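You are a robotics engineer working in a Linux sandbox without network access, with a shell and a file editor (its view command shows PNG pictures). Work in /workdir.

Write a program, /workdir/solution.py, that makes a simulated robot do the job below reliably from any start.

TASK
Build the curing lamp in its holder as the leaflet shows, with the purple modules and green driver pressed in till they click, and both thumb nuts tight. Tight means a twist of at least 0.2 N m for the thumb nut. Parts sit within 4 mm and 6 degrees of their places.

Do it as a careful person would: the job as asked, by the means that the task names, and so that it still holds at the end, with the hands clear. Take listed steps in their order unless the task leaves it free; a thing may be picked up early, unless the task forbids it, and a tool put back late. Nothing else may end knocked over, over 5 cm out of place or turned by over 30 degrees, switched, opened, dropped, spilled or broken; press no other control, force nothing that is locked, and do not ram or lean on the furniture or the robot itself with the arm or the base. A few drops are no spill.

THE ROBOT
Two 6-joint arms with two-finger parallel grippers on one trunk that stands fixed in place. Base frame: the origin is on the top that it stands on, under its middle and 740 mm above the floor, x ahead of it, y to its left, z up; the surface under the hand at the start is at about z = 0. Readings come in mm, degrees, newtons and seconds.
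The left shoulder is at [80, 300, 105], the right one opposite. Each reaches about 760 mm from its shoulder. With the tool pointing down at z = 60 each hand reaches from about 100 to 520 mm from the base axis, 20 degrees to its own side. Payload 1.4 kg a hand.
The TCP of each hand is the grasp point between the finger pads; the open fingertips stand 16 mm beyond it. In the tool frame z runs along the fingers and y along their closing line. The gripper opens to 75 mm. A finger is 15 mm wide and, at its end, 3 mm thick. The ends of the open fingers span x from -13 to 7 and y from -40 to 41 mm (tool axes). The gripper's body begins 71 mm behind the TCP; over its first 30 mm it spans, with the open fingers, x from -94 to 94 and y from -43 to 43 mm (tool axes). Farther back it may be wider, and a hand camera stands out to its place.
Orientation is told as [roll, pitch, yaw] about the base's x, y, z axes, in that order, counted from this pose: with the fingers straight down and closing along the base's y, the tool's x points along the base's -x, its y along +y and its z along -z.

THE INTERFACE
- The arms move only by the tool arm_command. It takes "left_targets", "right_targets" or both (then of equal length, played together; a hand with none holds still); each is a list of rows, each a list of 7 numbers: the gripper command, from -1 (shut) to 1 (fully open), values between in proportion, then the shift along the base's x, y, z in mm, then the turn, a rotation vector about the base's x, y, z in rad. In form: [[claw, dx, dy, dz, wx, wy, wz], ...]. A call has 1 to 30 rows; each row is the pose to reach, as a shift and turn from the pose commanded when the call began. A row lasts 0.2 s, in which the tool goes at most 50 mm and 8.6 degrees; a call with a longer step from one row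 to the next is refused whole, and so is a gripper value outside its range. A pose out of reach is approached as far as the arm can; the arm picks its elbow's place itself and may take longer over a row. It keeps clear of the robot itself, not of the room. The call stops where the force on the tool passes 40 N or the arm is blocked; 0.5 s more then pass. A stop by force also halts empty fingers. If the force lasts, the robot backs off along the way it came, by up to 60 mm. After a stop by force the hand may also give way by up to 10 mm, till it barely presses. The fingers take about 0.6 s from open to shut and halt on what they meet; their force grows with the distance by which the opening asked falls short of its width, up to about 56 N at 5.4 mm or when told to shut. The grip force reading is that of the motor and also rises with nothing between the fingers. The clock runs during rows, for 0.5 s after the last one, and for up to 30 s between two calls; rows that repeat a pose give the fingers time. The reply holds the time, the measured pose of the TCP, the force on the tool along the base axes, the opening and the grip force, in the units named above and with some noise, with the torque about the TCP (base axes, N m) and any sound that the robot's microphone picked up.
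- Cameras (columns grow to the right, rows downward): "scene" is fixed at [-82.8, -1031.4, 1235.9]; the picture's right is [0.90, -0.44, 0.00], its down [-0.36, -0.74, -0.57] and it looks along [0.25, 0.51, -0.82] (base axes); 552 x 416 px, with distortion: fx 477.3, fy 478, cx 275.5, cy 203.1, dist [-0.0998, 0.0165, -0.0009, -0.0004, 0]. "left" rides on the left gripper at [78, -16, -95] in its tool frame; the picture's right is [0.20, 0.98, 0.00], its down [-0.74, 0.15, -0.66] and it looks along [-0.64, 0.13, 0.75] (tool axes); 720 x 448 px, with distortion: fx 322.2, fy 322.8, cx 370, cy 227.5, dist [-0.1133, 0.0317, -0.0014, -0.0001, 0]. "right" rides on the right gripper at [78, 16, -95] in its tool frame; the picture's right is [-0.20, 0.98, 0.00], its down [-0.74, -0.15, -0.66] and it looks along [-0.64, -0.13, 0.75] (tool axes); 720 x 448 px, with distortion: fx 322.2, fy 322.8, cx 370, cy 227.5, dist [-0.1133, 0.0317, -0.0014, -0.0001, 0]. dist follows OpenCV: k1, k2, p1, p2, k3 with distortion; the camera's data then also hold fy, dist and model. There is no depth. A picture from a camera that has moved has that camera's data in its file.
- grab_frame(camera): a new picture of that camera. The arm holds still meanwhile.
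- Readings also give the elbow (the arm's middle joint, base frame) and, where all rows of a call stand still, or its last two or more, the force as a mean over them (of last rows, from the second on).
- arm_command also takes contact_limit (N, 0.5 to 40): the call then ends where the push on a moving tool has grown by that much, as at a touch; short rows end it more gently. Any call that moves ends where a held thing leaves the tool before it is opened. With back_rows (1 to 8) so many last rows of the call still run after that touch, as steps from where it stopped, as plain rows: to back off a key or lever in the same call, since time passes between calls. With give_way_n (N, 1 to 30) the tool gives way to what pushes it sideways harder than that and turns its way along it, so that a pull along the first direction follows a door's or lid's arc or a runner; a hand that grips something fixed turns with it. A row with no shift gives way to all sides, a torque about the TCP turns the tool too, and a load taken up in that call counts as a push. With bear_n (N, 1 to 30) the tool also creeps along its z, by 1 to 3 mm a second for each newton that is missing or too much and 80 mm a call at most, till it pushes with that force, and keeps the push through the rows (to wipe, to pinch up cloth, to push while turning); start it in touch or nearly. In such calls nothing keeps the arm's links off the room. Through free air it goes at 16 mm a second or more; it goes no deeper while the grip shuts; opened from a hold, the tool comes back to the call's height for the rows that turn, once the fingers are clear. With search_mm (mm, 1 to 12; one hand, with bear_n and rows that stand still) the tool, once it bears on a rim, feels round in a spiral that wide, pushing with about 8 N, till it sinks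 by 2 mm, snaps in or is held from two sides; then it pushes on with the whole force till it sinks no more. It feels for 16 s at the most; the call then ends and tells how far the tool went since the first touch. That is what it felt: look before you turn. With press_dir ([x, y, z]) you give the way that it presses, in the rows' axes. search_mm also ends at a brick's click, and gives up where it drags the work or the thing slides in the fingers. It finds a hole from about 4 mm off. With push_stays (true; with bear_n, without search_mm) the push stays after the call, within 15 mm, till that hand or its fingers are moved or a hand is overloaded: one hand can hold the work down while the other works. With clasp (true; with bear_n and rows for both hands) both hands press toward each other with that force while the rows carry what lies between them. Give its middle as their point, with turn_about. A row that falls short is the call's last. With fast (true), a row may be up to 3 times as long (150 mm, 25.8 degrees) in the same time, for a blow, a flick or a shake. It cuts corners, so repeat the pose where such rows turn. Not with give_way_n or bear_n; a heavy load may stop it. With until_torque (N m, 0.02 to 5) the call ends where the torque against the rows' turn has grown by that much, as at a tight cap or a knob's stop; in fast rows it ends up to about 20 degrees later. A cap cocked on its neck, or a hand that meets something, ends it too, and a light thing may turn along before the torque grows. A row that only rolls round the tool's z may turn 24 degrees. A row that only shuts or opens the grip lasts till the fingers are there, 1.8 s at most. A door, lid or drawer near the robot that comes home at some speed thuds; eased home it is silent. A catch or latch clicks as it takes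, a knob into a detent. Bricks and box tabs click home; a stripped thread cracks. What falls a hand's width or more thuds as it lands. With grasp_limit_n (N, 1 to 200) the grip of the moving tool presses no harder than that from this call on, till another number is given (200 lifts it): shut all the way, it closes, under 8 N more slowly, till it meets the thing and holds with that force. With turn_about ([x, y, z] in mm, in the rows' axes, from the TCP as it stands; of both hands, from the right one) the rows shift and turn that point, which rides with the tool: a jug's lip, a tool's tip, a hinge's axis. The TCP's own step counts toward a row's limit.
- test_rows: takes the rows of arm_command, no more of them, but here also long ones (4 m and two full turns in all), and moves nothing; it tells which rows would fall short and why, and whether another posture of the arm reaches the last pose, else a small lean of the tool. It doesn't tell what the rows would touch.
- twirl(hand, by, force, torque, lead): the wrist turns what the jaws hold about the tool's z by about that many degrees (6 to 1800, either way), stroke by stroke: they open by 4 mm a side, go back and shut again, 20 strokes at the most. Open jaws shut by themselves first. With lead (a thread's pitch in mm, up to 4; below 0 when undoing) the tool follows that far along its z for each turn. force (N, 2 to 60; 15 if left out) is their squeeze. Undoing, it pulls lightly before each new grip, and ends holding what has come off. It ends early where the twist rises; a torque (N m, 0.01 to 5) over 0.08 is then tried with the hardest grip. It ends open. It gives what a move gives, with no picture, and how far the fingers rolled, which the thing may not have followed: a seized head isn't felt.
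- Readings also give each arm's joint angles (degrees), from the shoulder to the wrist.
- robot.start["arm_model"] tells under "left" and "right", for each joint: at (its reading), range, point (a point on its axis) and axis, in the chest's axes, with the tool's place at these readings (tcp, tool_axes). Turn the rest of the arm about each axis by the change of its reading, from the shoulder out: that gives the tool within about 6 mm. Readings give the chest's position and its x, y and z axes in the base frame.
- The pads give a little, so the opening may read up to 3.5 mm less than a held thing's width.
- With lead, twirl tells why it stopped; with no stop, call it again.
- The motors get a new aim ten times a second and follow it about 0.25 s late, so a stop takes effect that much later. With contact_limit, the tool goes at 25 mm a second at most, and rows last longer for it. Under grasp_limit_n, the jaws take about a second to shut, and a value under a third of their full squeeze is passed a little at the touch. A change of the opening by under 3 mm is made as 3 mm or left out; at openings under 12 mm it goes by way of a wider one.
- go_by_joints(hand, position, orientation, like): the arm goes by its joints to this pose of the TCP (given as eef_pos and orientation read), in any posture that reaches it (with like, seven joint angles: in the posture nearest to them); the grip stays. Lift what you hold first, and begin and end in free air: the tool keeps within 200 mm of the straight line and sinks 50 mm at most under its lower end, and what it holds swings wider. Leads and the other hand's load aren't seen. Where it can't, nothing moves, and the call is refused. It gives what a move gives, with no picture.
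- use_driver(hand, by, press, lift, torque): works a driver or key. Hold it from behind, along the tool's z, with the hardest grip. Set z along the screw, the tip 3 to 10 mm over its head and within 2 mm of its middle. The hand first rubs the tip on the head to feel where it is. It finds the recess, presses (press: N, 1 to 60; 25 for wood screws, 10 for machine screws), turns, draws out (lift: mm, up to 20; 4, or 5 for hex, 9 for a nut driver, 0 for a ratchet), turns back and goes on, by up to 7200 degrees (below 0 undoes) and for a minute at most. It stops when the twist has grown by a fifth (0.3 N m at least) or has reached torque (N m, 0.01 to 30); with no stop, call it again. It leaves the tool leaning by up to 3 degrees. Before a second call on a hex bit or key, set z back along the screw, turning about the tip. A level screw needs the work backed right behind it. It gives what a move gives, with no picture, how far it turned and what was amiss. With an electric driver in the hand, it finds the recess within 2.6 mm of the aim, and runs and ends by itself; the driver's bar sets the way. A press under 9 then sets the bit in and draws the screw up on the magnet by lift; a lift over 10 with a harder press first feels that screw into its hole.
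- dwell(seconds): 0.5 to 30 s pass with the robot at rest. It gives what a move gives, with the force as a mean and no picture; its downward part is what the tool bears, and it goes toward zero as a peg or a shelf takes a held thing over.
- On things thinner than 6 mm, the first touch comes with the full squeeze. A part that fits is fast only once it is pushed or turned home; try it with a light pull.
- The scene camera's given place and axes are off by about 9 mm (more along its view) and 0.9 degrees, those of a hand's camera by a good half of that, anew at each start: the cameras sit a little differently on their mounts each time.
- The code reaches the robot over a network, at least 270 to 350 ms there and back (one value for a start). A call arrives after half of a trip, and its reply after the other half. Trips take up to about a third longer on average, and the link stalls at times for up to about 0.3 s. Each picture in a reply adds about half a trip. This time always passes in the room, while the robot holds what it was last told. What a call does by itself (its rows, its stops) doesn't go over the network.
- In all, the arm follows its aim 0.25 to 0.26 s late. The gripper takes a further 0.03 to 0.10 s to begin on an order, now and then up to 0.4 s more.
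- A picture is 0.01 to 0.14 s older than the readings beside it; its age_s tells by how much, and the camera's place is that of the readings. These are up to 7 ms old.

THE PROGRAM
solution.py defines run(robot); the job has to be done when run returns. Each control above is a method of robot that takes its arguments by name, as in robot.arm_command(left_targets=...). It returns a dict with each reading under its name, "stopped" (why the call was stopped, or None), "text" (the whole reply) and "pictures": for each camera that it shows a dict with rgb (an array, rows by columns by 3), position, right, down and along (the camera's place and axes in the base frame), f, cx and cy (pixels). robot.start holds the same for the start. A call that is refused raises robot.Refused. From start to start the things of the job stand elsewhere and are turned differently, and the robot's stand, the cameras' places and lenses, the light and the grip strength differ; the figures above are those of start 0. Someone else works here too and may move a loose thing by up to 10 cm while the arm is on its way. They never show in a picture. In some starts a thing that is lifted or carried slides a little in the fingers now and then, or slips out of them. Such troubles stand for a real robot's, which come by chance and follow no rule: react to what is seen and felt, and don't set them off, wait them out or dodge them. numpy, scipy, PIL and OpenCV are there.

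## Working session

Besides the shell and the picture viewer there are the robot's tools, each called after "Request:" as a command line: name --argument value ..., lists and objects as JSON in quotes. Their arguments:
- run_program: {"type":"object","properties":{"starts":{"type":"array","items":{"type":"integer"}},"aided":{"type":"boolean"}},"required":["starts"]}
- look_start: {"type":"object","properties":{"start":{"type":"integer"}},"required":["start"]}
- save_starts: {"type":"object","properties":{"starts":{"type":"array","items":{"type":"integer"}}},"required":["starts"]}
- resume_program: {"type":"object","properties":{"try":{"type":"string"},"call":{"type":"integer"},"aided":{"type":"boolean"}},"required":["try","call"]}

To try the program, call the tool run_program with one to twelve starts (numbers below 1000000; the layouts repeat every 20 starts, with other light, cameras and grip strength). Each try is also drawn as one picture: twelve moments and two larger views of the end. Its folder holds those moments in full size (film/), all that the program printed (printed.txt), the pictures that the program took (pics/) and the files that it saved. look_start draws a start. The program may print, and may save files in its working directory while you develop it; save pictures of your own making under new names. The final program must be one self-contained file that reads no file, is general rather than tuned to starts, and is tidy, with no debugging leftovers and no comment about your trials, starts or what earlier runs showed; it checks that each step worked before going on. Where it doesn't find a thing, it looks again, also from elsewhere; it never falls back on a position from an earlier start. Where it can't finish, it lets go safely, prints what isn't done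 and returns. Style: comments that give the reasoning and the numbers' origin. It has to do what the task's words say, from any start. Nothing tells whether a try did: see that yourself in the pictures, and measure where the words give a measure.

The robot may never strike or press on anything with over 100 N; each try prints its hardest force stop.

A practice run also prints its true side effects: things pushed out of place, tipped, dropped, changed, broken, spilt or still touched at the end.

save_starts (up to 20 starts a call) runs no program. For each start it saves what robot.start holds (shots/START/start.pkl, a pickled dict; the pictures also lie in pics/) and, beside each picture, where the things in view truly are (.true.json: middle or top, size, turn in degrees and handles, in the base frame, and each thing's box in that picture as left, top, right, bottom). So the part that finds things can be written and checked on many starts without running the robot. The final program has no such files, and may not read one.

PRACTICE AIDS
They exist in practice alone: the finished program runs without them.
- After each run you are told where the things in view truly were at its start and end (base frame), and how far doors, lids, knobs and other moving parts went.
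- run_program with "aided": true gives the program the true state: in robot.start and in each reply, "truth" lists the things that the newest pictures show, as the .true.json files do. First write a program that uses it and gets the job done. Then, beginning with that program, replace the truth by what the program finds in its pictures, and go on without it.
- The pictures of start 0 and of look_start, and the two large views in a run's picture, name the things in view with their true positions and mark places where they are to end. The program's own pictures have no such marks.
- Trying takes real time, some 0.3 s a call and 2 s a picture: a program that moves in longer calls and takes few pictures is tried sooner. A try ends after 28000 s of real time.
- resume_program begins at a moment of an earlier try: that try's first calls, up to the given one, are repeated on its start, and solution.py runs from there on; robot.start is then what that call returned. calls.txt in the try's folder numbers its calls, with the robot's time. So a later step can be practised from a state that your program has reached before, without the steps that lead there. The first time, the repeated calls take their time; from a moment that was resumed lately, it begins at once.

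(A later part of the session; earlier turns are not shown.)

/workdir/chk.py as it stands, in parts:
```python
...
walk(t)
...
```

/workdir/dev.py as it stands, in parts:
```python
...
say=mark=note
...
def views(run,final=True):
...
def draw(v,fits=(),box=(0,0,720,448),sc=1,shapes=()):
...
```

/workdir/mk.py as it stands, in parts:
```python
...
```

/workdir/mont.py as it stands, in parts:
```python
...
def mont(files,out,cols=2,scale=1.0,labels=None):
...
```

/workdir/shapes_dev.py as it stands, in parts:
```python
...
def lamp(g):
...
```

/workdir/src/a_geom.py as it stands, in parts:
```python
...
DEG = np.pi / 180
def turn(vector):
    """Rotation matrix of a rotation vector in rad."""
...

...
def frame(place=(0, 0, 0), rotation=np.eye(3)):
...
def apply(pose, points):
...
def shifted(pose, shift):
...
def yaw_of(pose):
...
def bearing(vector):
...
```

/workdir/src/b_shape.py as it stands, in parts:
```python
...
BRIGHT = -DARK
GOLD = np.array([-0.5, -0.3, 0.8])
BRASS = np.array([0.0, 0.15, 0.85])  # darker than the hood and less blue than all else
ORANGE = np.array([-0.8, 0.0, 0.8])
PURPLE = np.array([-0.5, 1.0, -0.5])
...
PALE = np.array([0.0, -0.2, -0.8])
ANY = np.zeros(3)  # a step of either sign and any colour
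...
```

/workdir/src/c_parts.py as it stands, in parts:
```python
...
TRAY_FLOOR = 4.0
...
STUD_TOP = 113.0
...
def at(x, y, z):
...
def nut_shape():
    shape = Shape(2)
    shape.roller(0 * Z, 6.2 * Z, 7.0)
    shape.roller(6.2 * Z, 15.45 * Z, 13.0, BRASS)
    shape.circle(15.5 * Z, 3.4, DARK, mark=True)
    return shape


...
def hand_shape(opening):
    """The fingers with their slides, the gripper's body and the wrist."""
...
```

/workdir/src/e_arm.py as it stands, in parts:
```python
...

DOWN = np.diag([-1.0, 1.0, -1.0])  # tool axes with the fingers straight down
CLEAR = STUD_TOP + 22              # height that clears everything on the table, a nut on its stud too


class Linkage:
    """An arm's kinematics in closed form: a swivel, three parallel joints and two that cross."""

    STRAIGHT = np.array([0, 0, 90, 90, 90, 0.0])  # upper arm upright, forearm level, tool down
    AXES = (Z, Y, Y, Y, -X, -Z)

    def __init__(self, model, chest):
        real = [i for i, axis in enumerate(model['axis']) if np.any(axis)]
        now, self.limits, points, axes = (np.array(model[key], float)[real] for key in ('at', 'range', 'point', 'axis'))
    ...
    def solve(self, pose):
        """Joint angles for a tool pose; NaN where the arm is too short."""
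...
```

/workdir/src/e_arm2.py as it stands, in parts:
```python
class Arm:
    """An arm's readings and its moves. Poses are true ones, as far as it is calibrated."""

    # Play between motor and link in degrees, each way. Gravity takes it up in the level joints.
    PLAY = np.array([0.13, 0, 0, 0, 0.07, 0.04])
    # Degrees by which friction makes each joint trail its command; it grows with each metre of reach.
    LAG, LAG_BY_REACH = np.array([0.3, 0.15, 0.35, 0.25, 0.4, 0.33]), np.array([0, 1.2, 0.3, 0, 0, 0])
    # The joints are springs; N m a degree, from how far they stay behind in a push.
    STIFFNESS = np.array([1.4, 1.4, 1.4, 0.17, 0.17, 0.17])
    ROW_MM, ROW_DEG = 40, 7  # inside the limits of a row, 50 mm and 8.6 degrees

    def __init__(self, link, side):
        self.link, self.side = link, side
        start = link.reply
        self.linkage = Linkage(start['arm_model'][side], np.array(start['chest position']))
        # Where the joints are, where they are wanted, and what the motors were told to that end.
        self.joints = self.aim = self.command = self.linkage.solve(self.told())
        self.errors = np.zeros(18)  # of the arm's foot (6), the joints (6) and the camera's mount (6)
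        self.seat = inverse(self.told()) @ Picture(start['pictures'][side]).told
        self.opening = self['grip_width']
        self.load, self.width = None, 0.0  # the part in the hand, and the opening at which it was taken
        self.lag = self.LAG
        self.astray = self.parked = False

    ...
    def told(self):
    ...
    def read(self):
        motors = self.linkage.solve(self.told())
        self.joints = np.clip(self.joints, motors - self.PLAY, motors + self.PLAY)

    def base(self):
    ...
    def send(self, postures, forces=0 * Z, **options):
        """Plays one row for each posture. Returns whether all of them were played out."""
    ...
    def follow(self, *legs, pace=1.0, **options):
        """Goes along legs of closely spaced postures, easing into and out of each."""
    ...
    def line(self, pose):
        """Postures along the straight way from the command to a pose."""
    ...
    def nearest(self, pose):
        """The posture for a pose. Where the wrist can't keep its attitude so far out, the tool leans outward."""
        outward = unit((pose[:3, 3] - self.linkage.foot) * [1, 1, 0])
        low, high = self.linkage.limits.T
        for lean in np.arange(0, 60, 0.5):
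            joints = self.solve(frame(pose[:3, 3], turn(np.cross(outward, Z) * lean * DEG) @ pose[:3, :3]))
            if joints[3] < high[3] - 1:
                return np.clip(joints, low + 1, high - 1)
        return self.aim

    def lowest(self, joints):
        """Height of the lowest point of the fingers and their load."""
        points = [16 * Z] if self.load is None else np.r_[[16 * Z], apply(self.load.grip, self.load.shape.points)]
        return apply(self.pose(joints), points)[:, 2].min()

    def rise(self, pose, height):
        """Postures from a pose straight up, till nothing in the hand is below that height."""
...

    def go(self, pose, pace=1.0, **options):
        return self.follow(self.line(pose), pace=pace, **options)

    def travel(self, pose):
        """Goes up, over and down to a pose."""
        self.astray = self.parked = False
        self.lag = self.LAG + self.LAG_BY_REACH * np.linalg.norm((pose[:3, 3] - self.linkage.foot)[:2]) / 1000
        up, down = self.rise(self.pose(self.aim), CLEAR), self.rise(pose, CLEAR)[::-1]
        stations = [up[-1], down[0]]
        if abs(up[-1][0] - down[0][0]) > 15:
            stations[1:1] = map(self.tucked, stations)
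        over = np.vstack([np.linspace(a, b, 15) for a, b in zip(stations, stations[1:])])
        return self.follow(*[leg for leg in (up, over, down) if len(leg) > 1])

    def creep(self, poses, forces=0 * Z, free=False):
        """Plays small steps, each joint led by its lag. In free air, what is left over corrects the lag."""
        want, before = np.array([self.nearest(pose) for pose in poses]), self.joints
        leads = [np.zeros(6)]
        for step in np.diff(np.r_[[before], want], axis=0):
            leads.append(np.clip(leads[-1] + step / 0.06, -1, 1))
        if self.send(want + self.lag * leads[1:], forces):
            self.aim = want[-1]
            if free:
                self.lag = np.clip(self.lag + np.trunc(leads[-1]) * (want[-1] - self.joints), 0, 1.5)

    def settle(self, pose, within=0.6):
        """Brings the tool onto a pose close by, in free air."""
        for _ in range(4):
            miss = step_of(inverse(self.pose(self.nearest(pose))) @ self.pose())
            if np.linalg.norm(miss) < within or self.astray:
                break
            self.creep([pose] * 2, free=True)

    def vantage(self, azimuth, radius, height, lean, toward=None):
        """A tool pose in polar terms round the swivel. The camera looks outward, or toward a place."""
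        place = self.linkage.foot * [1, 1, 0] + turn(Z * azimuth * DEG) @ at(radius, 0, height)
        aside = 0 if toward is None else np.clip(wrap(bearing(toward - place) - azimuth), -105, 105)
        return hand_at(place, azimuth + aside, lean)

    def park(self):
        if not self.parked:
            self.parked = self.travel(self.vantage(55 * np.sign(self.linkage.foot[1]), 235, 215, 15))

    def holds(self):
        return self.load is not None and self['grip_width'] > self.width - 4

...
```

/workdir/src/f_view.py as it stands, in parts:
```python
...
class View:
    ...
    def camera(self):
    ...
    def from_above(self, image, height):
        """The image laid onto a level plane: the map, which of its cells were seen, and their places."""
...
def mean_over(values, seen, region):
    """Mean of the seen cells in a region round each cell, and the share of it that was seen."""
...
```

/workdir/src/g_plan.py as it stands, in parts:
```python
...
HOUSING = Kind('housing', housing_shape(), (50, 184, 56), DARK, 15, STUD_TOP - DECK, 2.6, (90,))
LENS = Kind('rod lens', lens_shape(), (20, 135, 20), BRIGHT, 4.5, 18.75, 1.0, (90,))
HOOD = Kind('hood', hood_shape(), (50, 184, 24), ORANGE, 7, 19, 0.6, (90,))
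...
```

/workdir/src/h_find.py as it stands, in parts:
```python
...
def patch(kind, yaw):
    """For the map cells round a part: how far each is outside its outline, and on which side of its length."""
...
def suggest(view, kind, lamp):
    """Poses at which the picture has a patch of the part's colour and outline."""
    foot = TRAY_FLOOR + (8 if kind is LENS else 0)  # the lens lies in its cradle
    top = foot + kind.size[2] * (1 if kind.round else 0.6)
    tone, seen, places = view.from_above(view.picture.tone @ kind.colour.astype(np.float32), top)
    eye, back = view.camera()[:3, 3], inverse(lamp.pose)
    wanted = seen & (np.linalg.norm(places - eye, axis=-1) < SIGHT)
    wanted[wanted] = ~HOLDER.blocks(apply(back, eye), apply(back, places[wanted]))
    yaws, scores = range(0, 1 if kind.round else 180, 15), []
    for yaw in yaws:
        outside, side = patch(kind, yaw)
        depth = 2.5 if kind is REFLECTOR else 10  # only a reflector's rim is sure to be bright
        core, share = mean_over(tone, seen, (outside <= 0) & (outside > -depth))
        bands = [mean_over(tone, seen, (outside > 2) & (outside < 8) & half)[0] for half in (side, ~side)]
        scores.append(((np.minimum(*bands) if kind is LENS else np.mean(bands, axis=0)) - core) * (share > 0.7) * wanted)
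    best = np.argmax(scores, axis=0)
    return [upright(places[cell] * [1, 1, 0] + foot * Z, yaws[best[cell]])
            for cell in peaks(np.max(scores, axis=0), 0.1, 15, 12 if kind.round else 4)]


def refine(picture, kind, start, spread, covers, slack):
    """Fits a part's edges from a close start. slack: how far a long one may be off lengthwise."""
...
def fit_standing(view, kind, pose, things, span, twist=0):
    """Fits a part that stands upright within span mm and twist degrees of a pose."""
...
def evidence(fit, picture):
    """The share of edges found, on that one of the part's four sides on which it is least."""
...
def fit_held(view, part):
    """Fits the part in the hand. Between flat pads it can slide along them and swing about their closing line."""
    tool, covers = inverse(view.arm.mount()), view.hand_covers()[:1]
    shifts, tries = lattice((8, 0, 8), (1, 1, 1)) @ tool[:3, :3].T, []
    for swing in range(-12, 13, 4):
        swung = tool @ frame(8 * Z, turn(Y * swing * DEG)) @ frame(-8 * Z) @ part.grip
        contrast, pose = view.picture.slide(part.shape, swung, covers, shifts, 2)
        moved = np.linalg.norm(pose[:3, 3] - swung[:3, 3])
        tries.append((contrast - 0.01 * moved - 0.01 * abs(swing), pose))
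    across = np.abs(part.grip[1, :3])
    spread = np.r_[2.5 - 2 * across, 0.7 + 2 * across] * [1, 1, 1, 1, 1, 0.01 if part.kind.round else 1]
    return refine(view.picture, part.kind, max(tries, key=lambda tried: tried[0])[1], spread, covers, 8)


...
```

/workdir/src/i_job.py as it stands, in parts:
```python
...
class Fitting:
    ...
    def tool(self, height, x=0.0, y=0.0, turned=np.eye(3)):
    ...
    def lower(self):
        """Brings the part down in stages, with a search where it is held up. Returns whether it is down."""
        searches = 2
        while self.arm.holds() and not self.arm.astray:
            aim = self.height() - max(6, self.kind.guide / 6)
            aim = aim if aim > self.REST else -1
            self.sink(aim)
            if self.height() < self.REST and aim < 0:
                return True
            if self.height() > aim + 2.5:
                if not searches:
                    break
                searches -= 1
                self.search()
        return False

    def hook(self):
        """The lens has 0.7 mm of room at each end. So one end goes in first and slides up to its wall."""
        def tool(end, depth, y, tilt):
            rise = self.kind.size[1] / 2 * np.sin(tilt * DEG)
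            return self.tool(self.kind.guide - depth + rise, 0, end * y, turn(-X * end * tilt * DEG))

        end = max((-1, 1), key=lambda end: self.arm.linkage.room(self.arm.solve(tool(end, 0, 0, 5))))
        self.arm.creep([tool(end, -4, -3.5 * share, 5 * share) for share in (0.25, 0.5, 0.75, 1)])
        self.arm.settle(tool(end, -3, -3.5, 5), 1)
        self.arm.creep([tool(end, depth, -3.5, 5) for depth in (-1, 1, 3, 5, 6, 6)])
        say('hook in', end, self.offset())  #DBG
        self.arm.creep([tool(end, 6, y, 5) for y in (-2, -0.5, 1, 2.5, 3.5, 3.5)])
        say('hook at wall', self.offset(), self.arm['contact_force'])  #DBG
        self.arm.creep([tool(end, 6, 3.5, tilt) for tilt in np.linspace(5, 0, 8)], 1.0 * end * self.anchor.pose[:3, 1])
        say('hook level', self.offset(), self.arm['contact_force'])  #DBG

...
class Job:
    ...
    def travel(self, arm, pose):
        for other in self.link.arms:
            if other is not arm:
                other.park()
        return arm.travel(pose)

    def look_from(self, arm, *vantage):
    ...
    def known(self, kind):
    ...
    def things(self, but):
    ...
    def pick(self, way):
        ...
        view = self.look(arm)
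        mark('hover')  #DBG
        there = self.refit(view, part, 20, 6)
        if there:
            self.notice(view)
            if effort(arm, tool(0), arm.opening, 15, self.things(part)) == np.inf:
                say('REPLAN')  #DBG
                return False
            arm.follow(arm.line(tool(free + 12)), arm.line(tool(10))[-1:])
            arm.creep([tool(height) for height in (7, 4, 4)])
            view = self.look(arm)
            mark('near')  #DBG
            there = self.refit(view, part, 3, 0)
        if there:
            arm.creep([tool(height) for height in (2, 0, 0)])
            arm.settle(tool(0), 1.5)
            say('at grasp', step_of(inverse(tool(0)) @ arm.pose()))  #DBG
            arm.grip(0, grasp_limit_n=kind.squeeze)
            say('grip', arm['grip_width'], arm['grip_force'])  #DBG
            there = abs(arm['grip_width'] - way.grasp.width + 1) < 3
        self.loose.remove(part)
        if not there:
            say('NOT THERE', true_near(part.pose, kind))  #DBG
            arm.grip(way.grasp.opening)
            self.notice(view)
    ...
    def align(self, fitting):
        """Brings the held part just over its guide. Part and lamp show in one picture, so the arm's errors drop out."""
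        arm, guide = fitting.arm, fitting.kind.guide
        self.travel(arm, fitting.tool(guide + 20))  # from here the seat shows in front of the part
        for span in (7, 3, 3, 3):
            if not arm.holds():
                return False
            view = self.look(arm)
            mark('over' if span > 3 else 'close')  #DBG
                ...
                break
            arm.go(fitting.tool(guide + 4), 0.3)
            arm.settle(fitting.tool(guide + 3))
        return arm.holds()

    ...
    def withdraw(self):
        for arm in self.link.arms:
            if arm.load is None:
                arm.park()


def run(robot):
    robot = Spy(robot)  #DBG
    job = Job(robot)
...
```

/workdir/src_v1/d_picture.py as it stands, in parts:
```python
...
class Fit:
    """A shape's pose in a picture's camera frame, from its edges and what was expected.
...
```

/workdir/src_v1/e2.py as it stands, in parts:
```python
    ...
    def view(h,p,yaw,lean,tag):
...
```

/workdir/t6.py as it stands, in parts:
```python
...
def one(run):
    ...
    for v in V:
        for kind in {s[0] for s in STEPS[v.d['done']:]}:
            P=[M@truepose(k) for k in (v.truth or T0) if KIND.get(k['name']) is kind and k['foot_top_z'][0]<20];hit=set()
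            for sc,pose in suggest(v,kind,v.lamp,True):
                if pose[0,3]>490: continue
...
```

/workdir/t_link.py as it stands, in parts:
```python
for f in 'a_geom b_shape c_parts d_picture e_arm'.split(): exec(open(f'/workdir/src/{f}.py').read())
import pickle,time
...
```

View /workdir/v/a.png

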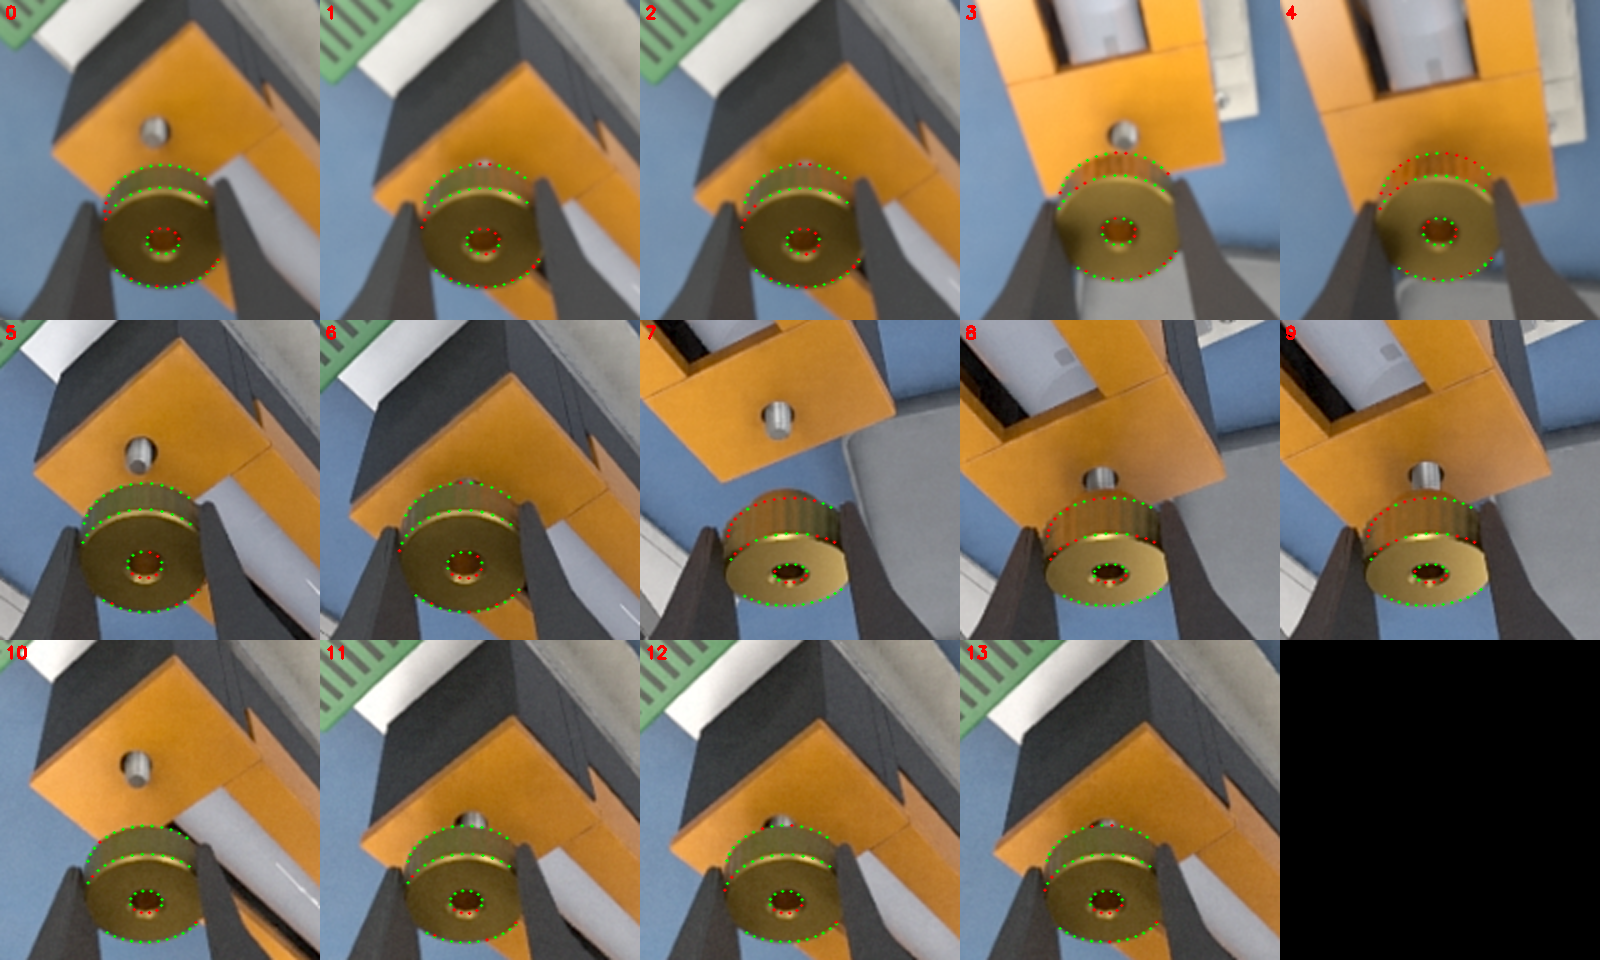

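```bash
cd /workdir && python - <<'E'
import re
def sub(f,a,b):
    s=open(f'src/{f}.py').read();assert s.count(a)==1,(f,a,s.count(a));open(f'src/{f}.py','w').write(s.replace(a,b))
def between(f,a,b,new):
    s=open(f'src/{f}.py').read();i=s.index(a);j=s.index(b,i);open(f'src/{f}.py','w').write(s[:i]+new+s[j:])
between('e_arm2','    # Degrees by which friction','    # The joints are springs','''    # Degrees by which friction makes each joint trail its command, and their change with each metre of reach.
    LAG, LAG_BY_REACH = np.array([0.24, 0.14, 0.5, 0.22, 0.4, 0.3]), np.array([0, 0.88, -0.7, 0, 0, 0])
    # Turns of the joints that add up to a descent of some 10 mm, and in which none stands still.
    APPROACH = np.array([0.7, 0.7, 1, -1.5, 0.9, 0.9])
''')
sub('e_arm2','        self.lag = self.LAG\n        self.astray','        self.heading = np.zeros(6)         # the way each joint last turned, from -1 to 1\n        self.astray')
sub('e_arm2','''        motors = self.linkage.solve(self.told())
        self.joints = np.clip(self.joints, motors - self.PLAY, motors + self.PLAY)''','''        motors = self.linkage.solve(self.told())
        if not np.isnan(motors).any():
            self.joints = np.clip(self.joints, motors - self.PLAY, motors + self.PLAY)''')
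sub('e_arm2','''            if joints[3] < high[3] - 1:
                return np.clip(joints, low + 1, high - 1)''','''            if joints[3] < high[3] - 2 and joints[2] > low[2] + 10:
                return np.clip(joints, low + 1.5, high - 1.5)''')
between('e_arm2','    def lowest(','    def vantage(','''    def go(self, pose, pace=1.0, **options):
        return self.follow(self.line(pose), pace=pace, **options)

    def crossing(self, begin, end):
        """Tool poses from one posture to another: on the straight line, but round the arm's own foot."""
        foot = self.linkage.foot
        first, last = (self.pose(joints)[:3, 3] - foot for joints in (begin, end))
        least = min(200, np.linalg.norm(first[:2]), np.linalg.norm(last[:2]))
        for share in np.linspace(0, 1, 40):
            place, pose = first + share * (last - first), self.pose(begin + share * (end - begin))
            place[:2] *= max(1, least / np.linalg.norm(place[:2]))
            yield frame(foot + place, turn(Z * (bearing(place) - bearing(pose[:3, 3] - foot)) * DEG) @ pose[:3, :3])

    def travel(self, pose, relief):
        """Goes up, over and down to a pose, no higher than the relief asks: what slips out won't fall far."""
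        self.astray = self.parked = False
        poses = list(self.crossing(self.aim, self.nearest(pose)))
        points = np.r_[hand_shape(round(self['grip_width'])).points[::4],
                       apply(self.load.grip, self.load.shape.points) if self.load else [16 * Z]]
        places = np.array([pose[:3, 3] for pose in poses])
        heights = places[:, 2] + [max(0, relief.lack(apply(pose, points))) for pose in poses]
        heights = (heights - np.linalg.norm(places[:, None, :2] - places[:, :2], axis=-1)).max(axis=1)  # slopes of 45 degrees
        up, down = ([shifted(poses[i], rise * Z) for rise in np.arange(0, heights[i] - places[i, 2], 10)] for i in (0, -1))
        over = [shifted(pose, rise * Z) for pose, rise in zip(poses, heights - places[:, 2])]
        legs = (up + over[:1], over, over[-1:] + down[::-1])
        return self.follow(*[np.array([self.nearest(pose) for pose in leg]) for leg in legs if len(leg) > 1],
                           pace=0.7 if self.load else 1.0)

    def lag(self):
        return self.LAG + self.LAG_BY_REACH * np.linalg.norm((self.pose()[:3, 3] - self.linkage.foot)[:2]) / 1000

    def settle(self, pose):
        """Brings the tool onto a pose close by, in free air. Each joint comes from one side, so its lag is known."""
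        want, self.heading = self.nearest(pose), np.sign(self.APPROACH)
        lead = self.lag() * self.heading
        start = want - self.APPROACH - lead
        for _ in range(2):
            there = np.linspace(self.aim, start, 2 + int(np.abs(start - self.aim).max() / 2))[1:]
            down = want + lead - np.outer(np.r_[np.linspace(1, 0, 7), 0], self.APPROACH)
            if not self.send(np.vstack([there, start, down])):
                return
            self.aim = want
            if np.linalg.norm((self.pose() - self.pose(want))[:3, 3]) < 2.5:
                return
            say('OFFSET', (self.pose() - self.pose(want))[:3, 3], self.joints - want, self['contact_force'])  #DBG
            # More than friction explains: the command lay elsewhere than was thought, as it does after a stop.
            self.command = self.command + np.clip(self.joints - want, -2, 2)

    def creep(self, poses, forces=0 * Z):
        """Plays small steps on from a settled pose, each joint led by its lag."""
        want, led = np.array([self.nearest(pose) for pose in poses]), []
        for joints, step in zip(want, np.diff(np.r_[[self.aim], want], axis=0)):
            self.heading = np.clip(self.heading + step / 0.15, -1, 1)
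            led.append(joints + self.lag() * self.heading)
        if self.send(led, forces):
            self.aim = want[-1]

''')
between('e_arm2','    def park(','    def holds(','''    def park(self):
        if not self.parked:
            self.parked = self.travel(self.vantage(55 * np.sign(self.linkage.foot[1]), 235, 215, 15), HIGH)

''')
between('e_arm','CLEAR = ','class Linkage','''

class Relief:
    """The height at which a hand may pass each place: over a level, and over the points of taller things."""

    CELL, MARGIN = 5.0, 16.0  # mm; the arm sags and trails by up to 10

    def __init__(self, level, points=np.zeros((0, 3))):
        heights = np.full((400, 400), float(level))
        np.maximum.at(heights, self.cells(points), points[:, 2])
        self.heights = cv2.dilate(heights, np.ones((11, 11))) + self.MARGIN

    def cells(self, points):
        return tuple(np.clip(points[:, :2] / self.CELL + 200, 0, 399).astype(int).T)

    def lack(self, points):
        """How far the points have to rise."""
        return (self.heights[self.cells(points)] - points[:, 2]).max()


HIGH = Relief(STUD_TOP + 12)  # clears the whole lamp, wherever it stands


''')
sub('e_arm','DOWN = np.diag([-1.0, 1.0, -1.0])  # tool axes with the fingers straight down\n\n\n\n','DOWN = np.diag([-1.0, 1.0, -1.0])  # tool axes with the fingers straight down\n\n\n') if 'down\n\n\n\n' in open('src/e_arm.py').read() else None
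sub('i_job','''        return arm.travel(pose)
''','''        if arm.load is None:
            return arm.travel(pose, HIGH)
        # Any part that is still to come may stand anywhere, since someone may have moved it.
        level = TRAY_FLOOR + max([28] + [kind.size[2] for kind, _, _ in self.steps[1:]])
        return arm.travel(pose, Relief(level, apply(self.lamp.pose, self.lamp.shape.points)))
''')
sub('i_job','searches = 2','searches = 3')
sub('i_job','''        self.arm.creep([tool(end, -4, -3.5 * share, 5 * share) for share in (0.25, 0.5, 0.75, 1)])
        self.arm.settle(tool(end, -3, -3.5, 5), 1)
''','''        self.arm.settle(tool(end, -3, -3.5, 5))
''')
sub('i_job','''            arm.follow(arm.line(tool(free + 12)), arm.line(tool(10))[-1:])
            arm.creep([tool(height) for height in (7, 4, 4)])
''','''            arm.follow(arm.line(tool(free + 16)), arm.line(tool(14))[-1:])
            arm.settle(tool(4))
''')
sub('i_job','''            arm.creep([tool(height) for height in (2, 0, 0)])
            arm.settle(tool(0), 1.5)
''','''            arm.settle(tool(0))
''')
sub('i_job','''            arm.go(fitting.tool(guide + 4), 0.3)
''','')
sub('c_parts','13.0, BRASS)','13.0, ANY)  # it mirrors what is round it')
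sub('b_shape','BRASS = np.array([0.0, 0.15, 0.85])  # darker than the hood and less blue than all else\n','')
sub('h_find','''    return refine(view.picture, part.kind, max(tries, key=lambda tried: tried[0])[1], spread, covers, 8)
''','''    kept = Fit(view.picture, part.shape, tool @ part.grip, spread / 2.5, covers, 4)
    slid = refine(view.picture, part.kind, max(tries, key=lambda tried: tried[0])[1], spread, covers, 8)
    return slid if slid.share > kept.share + 0.06 or part.kind.size[1] > 100 else kept
''')
sub('g_plan',"(20, 135, 20), BRIGHT","(20, 135, 20), PALE")
sub('h_find','0.1, 15, 12 if','0.1, max(15, kind.size[1] / 4), 12 if')
E
sed -n 1,32p src/e_arm.py; ./mk.py && python chk.py; sed -i 's/for sc,pose in suggest(v,kind,v.lamp,True):/for sc,pose in enumerate(suggest(v,kind,v.lamp)):/' t6.py; cat t7.py; OMP_NUM_THREADS=1 timeout 570 python t6.py 020_start20 020_start25 020_start29 020_start38 019_start0 019_start2 019_start5 019_start9 && python t7.py
```

```text
# ---------------------------------------------------------------------------
# The arms
# ---------------------------------------------------------------------------

DOWN = np.diag([-1.0, 1.0, -1.0])  # tool axes with the fingers straight down


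class Relief:
    """The height at which a hand may pass each place: over a level, and over the points of taller things."""

    CELL, MARGIN = 5.0, 16.0  # mm; the arm sags and trails by up to 10

    def __init__(self, level, points=np.zeros((0, 3))):
        heights = np.full((400, 400), float(level))
        np.maximum.at(heights, self.cells(points), points[:, 2])
        self.heights = cv2.dilate(heights, np.ones((11, 11))) + self.MARGIN

    def cells(self, points):
        return tuple(np.clip(points[:, :2] / self.CELL + 200, 0, 399).astype(int).T)

    def lack(self, points):
        """How far the points have to rise."""
        return (self.heights[self.cells(points)] - points[:, 2]).max()


HIGH = Relief(STUD_TOP + 12)  # clears the whole lamp, wherever it stands


class Linkage:
    """An arm's kinematics in closed form: a swivel, three parallel joints and two that cross."""

    STRAIGHT = np.array([0, 0, 90, 90, 90, 0.0])  # upper arm upright, forearm level, tool down
attrs? ['Pickler', 'Unpickler', '__module__', '__name__', 'as_matrix', 'as_rotvec', 'equations', 'from_euler', 'from_matrix', 'grab_frame', 'inv', 'matrix_rank', 'neighbors', 'norm', 'process_time', 'simplices', 'time']
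unused ['OUT', 'persistent_id', 'persistent_load', 'run', 'tilt_of']
from dev import *
R=pickle.load(open('det.pkl','rb'));far=float(sys.argv[1])
for kind in (MODULE,DRIVER,REFLECTOR,HOUSING,LENS,HOOD,NUT):
    K=[r for r in R if r[2]==kind.name and r[-1]<far];A=np.array([r[4:] for r in K if r[3]])
    q=lambda x:np.percentile(x,[0,5,25,50,100])
    print(kind.name,len(A),sum(r[3] is not None and not r[3] for r in K),'missed',[(r[0][4:],r[1],int(r[-1])) for r in K if r[3] is None][:9])
    if len(A): print('  T score',q(A[:,0]),'share',q(A[:,1]),'vis',q(A[:,2]),'con',q(A[:,3]))
    F=[r for r in K if r[3] is not None and not r[3] and r[6]>.6];F.sort(key=lambda r:-r[5]-r[7])
    for r in F[:4]: print('   F',r[0][4:],r[1],np.array(r[4:]))
```

```bash
cd /workdir && ls -la det.pkl; (OMP_NUM_THREADS=1 timeout 1500 python t6.py 020_start20 020_start25 020_start29 020_start38 019_start0 019_start2 019_start5 019_start9; python t7.py 480) 2>&1 | tail -60
```

```text
-rw-r--r-- 1 agent agent 345435 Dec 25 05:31 det.pkl
Still running in the background as job /tmp/bash_jobs.1000/8338c7bb33d7 (pid 5103).
```

```bash
ps aux --sort=-%cpu | head -8; cd /workdir; du -sh runs/019* runs/020*
```

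```text
USER       PID %CPU %MEM    VSZ   RSS TTY      STAT START   TIME COMMAND
root       451  0.4  0.0      0     0 ?        I    02:32   1:09 [kdamond.0]
root         1  0.3  0.3  66760 13916 ?        S<Ll 02:32   0:56 /process_api --firecracker-init --addr 0.0.0.0:2024 --max-ws-buffer-size 32768 --block-local-connections --log-vsock-port 5002 --control-vsock-port 5001 --listen-vsock-port 2024 --tcp-readiness-only --auth-required
72M	runs/019_start0
153M	runs/019_start2
28M	runs/019_start5
73M	runs/019_start9
116M	runs/020_start20
112M	runs/020_start25
124M	runs/020_start29
153M	runs/020_start38
```

```bash
kill -- -$(cat /tmp/bash_jobs.1000/8338c7bb33d7/pid); cd /workdir; sed -i "s/for kind in {s\[0\] for s in STEPS\[v.d\['done'\]:\]}:/for kind in {s[0] for s in STEPS[v.d['done']:]}\&{LENS,NUT}:/" t6.py; time (OMP_NUM_THREADS=1 timeout 400 python t6.py 020_start20 020_start25 020_start29 020_start38; python t7.py 480) 2>&1 | tail -30
```

```text
020_start20 25 118.1
020_start29 25 86.5
020_start25 28 123.5
020_start38 27 88.3
light module 0 0 missed []
driver 0 0 missed []
reflector 0 0 missed []
housing 0 0 missed []
rod lens 10 313 missed [('start25', 3, 304), ('start25', 5, 332), ('start25', 298, 302), ('start38', 5, 326)]
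  T score [0. 0. 0. 0. 3.] share [0.83 0.83 0.85 0.9  1.  ] vis [0.51 0.68 0.99 1.   1.  ] con [0.   0.   0.3  0.64 0.85]
   F start25 5 [   0.      0.94    1.      0.75   24.01    0.04   10.7   290.75 -326.7   325.9 ]
   F start25 296 [   1.      0.79    1.      0.33   49.41   -0.41   18.3   338.08 -363.67  320.1 ]
   F start25 3 [   0.      0.77    0.98    0.36   65.59    0.33   10.69  354.43 -336.48  335.8 ]
   F start25 298 [   0.      0.74    0.96    0.36   57.14   -0.5    11.52  346.86 -359.57  334.28]
hood 0 0 missed []
thumb nut 26 894 missed [('start25', 3, 283), ('start25', 3, 300), ('start25', 14, 356), ('start25', 296, 280), ('start25', 298, 281)]
  T score [0.  0.  0.  0.5 7. ] share [0.43 0.87 0.9  0.92 1.  ] vis [0.3  0.74 0.99 1.   1.  ] con [0.   0.26 0.75 0.77 0.93]
   F start25 3 [   0.      0.95    0.7     0.75   23.17    0.      3.87  199.12 -376.63  291.49]
   F start25 14 [   0.      0.92    1.      0.79   25.88    0.      4.88  221.45 -307.13  342.45]
   F start25 298 [   0.      0.91    0.75    0.75   22.65    0.      2.27  222.19 -310.36  280.43]
   F start25 3 [   1.      0.87    0.75    0.71   22.91    0.      2.49  221.65 -310.1   281.14]
real	3m39.640s
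user	4m5.235s
sys	0m3.666s
```

```bash
cd /workdir && cat > t14.py <<'E'
from dev import *
ims=[]
for run,calls in (('020_start25',(3,296,298)),('020_start38',(5,))):
  for v in views(run):
    if v.call in calls:
        S=suggest(v,LENS,v.lamp);F=[fit_standing(v,LENS,p,[v.lamp],24,15) for p in S]
        for p,f in zip(S,F): print(v.call,p[:2,3],round(yaw_of(p)),round(f.share,2),round(evidence(f,v.picture),2),(v.camera()@f.pose)[:3,3])
        ims.append(draw(v,F))
mont(ims,'v/a.png',2)
E
OMP_NUM_THREADS=1 python t14.py
```

```text
3 [ 345.5 -345. ] 165 0.77 0.36 [ 354.43 -336.48   10.69]
3 [ 279.5 -160.5] 90 0.85 0.0 [ 279.11 -155.32    3.34]
3 [ 434.  -307.5] 105 0.16 0.0 [ 448.25 -317.86   12.57]
3 [377. -87.] 90 0.15 0.0 [351.82 -86.01  10.98]
296 [ 294.5 -304.5] 165 0.95 0.0 [ 292.01 -330.87    4.16]
296 [ 339.5 -361.5] 165 0.79 0.33 [ 338.08 -363.67   18.3 ]
296 [  24.5 -654. ] 0 0.44 0.0 [  27.82 -666.12   13.61]
296 [ 368.  -268.5] 165 0.5 0.0 [ 365.56 -286.03   15.62]
298 [ 341. -360.] 165 0.74 0.36 [ 346.86 -359.57   11.52]
298 [ 416. -384.] 45 0.05 0.0 [ 434.41 -379.23   12.72]
298 [287. -39.] 120 0.08 0.0 [263.92 -41.14  10.15]
298 [ 276.5 -160.5] 90 0.77 0.0 [ 279.41 -155.71    3.49]
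5 [ 374. -273.] 15 0.64 0.27 [ 378.04 -250.61   12.05]
5 [365. -63.] 90 0.03 0.0 [354.97 -48.44  12.25]
5 [ 321.5 -111. ] 90 0.79 0.0 [ 328.47 -106.29    6.15]
5 [ 366.5 -202.5] 0 0.62 0.0 [ 374.09 -230.25   12.17]
```

View /workdir/v/a.png

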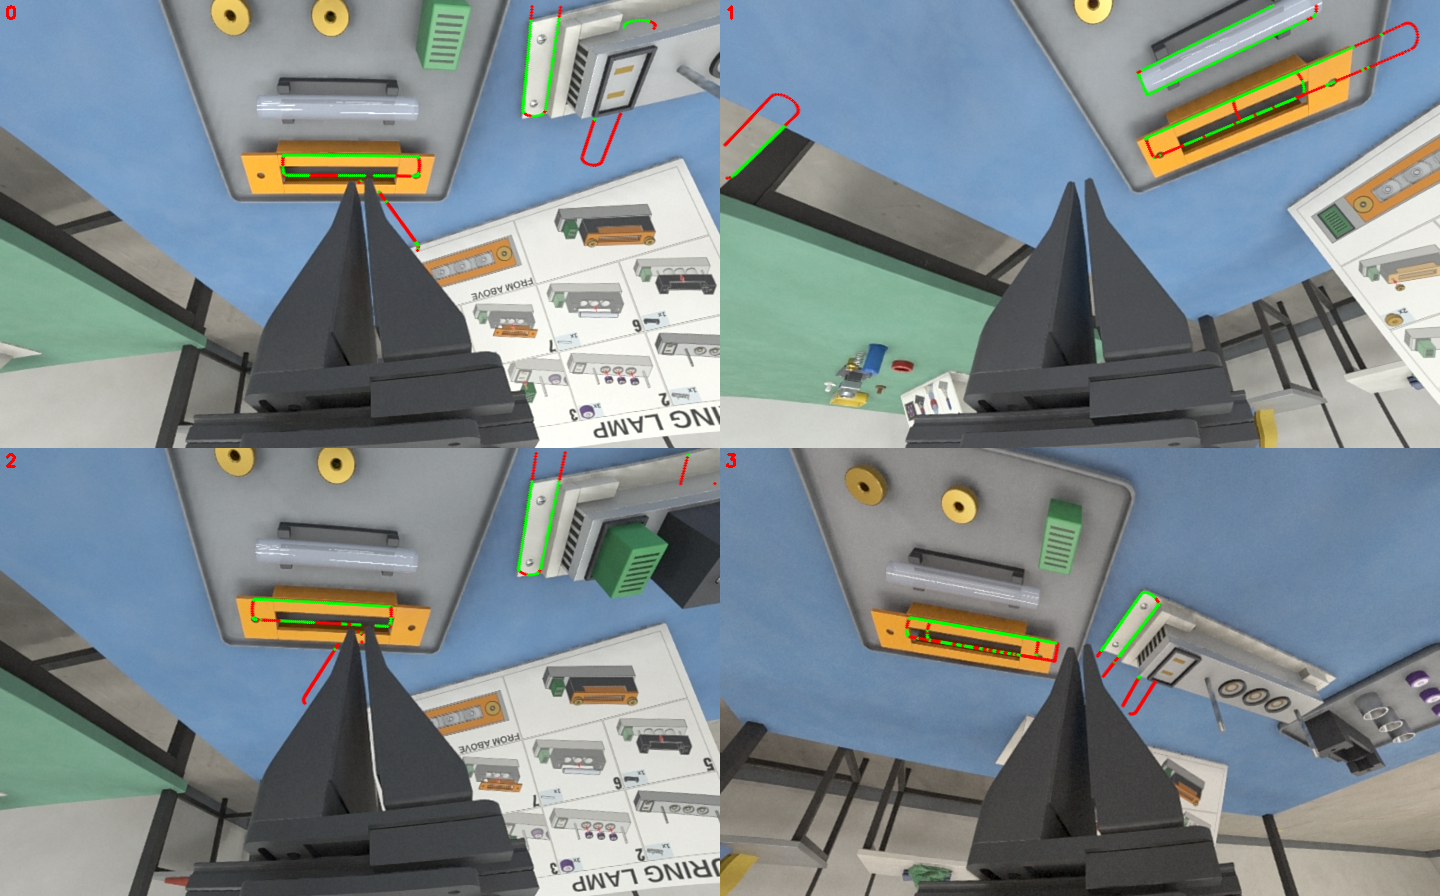

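```bash
cd /workdir && cat > t14.py <<'E'
from dev import *
ims=[]
for run,calls in (('020_start25',(3,298)),('020_start38',(5,)),('020_start20',(239,240))):
  for v in views(run):
    if v.call in calls:
        rgb,seen,places=v.from_above(v.picture.rgb,22);row=[rgb[...,::-1].astype(np.uint8)]
        for col,step in ((PALE,15),(PALE,7.5),(np.array([.5,0,-1.3]),7.5)):
            tone=v.from_above(v.picture.tone@col.astype(np.float32),22)[0];S=[]
            for yaw in np.arange(0,180,step):
                o,side=patch(LENS,yaw);core,share=mean_over(tone,seen,o<=-1)
                b=[mean_over(tone,seen,(o>3)&(o<9)&h)[0] for h in (side,~side)];S.append((np.minimum(*b)-core)*(share>.7))
            row.append(cv2.applyColorMap(np.clip(np.max(S,0)*850,0,255).astype(np.uint8),cv2.COLORMAP_JET))
        y0=np.argmin(abs(places[:,0,1]-(-800 if run[-2:]=='20' else -520)));x0=np.argmin(abs(places[0,:,0]-150))
        ims+=[cv2.resize(r[y0:y0+260,x0:x0+240],(312,338)) for r in row]
mont(ims,'v/a.png',4)
E
OMP_NUM_THREADS=1 python t14.py
```

```text
(no output)
```

View /workdir/v/a.png

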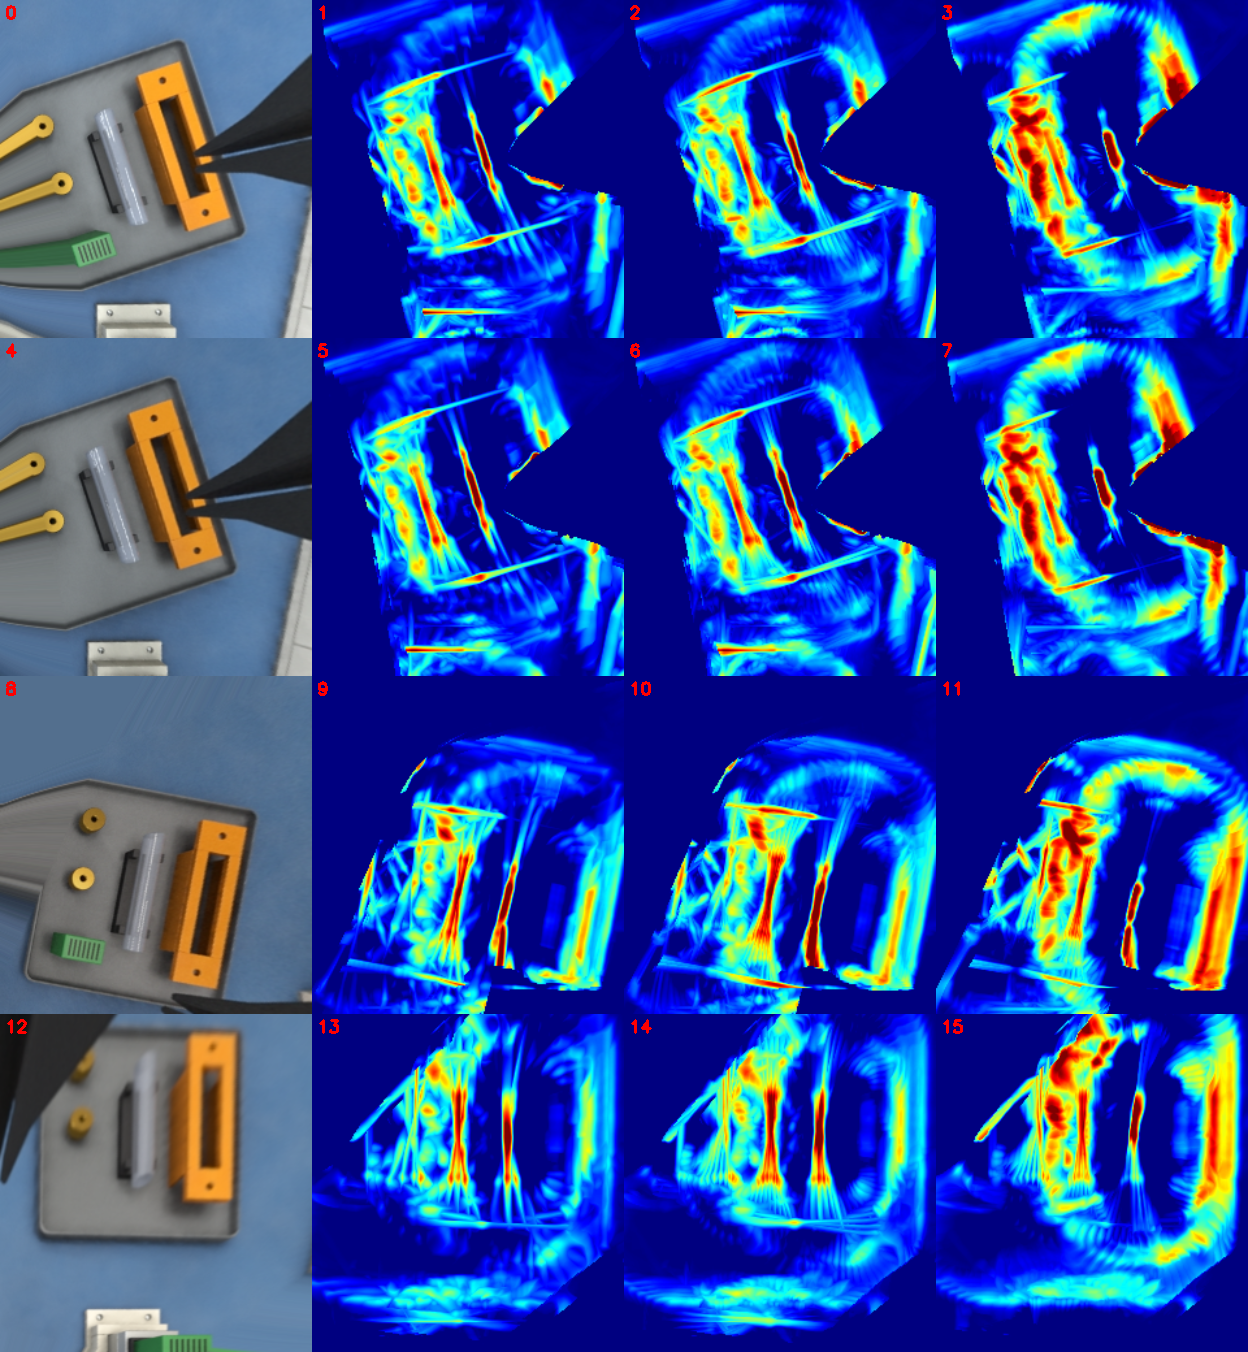

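```bash
cd /workdir && cat > t14.py <<'E'
from dev import *
ims=[]
for run,calls in (('020_start25',(3,)),('020_start38',(5,)),('020_start20',(240,)),('020_start29',(2,3,4,5,6,7))):
  for v in views(run):
    if v.call in calls:
        rgb,seen,places=v.from_above(v.picture.rgb,22);row=[rgb[...,::-1].astype(np.uint8)]
        T=v.picture.tone;fing=np.median(T[v.clear<.5],axis=0);print(run,v.call,fing[2]-fing[0],fing.mean())
        for k in (1,2):
            blue=T[...,2]-T[...,0]
            im=np.minimum(k*np.abs(blue-.15),.25)-np.maximum(T.mean(2),np.median(T.mean(2)[v.clear>.5])-.1)
            tone=v.from_above(im.astype(np.float32),22)[0];S=[]
            for yaw in np.arange(0,180,15):
                o,side=patch(LENS,yaw);core,share=mean_over(tone,seen,o<=-1)
                b=[mean_over(tone,seen,(o>3)&(o<9)&h)[0] for h in (side,~side)];S.append((np.minimum(*b)-core)*(share>.7))
            if k==2: row.append(cv2.applyColorMap(np.clip((np.median(tone)-tone)*300+100,0,255).astype(np.uint8),cv2.COLORMAP_JET))
            row.append(cv2.applyColorMap(np.clip(np.max(S,0)*600,0,255).astype(np.uint8),cv2.COLORMAP_JET))
        y0=np.argmin(abs(places[:,0,1]-(-800 if run[-2:] in('20','29') else -520)));x0=np.argmin(abs(places[0,:,0]-150))
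        if run[-2:]!='29' or v.call==5: ims+=[cv2.resize(r[y0:y0+260,x0:x0+240],(240,260)) for r in row]
mont(ims,'v/a.png',4)
E
OMP_NUM_THREADS=1 python t14.py
```

```text
020_start25 3 0.028188229 4.171864
020_start38 5 -0.045443535 4.0142484
020_start20 240 -0.020514011 4.0059304
020_start29 3 0.04274273 3.998788
020_start29 5 0.02716446 4.029774
020_start29 7 0.043157816 3.9034166
```

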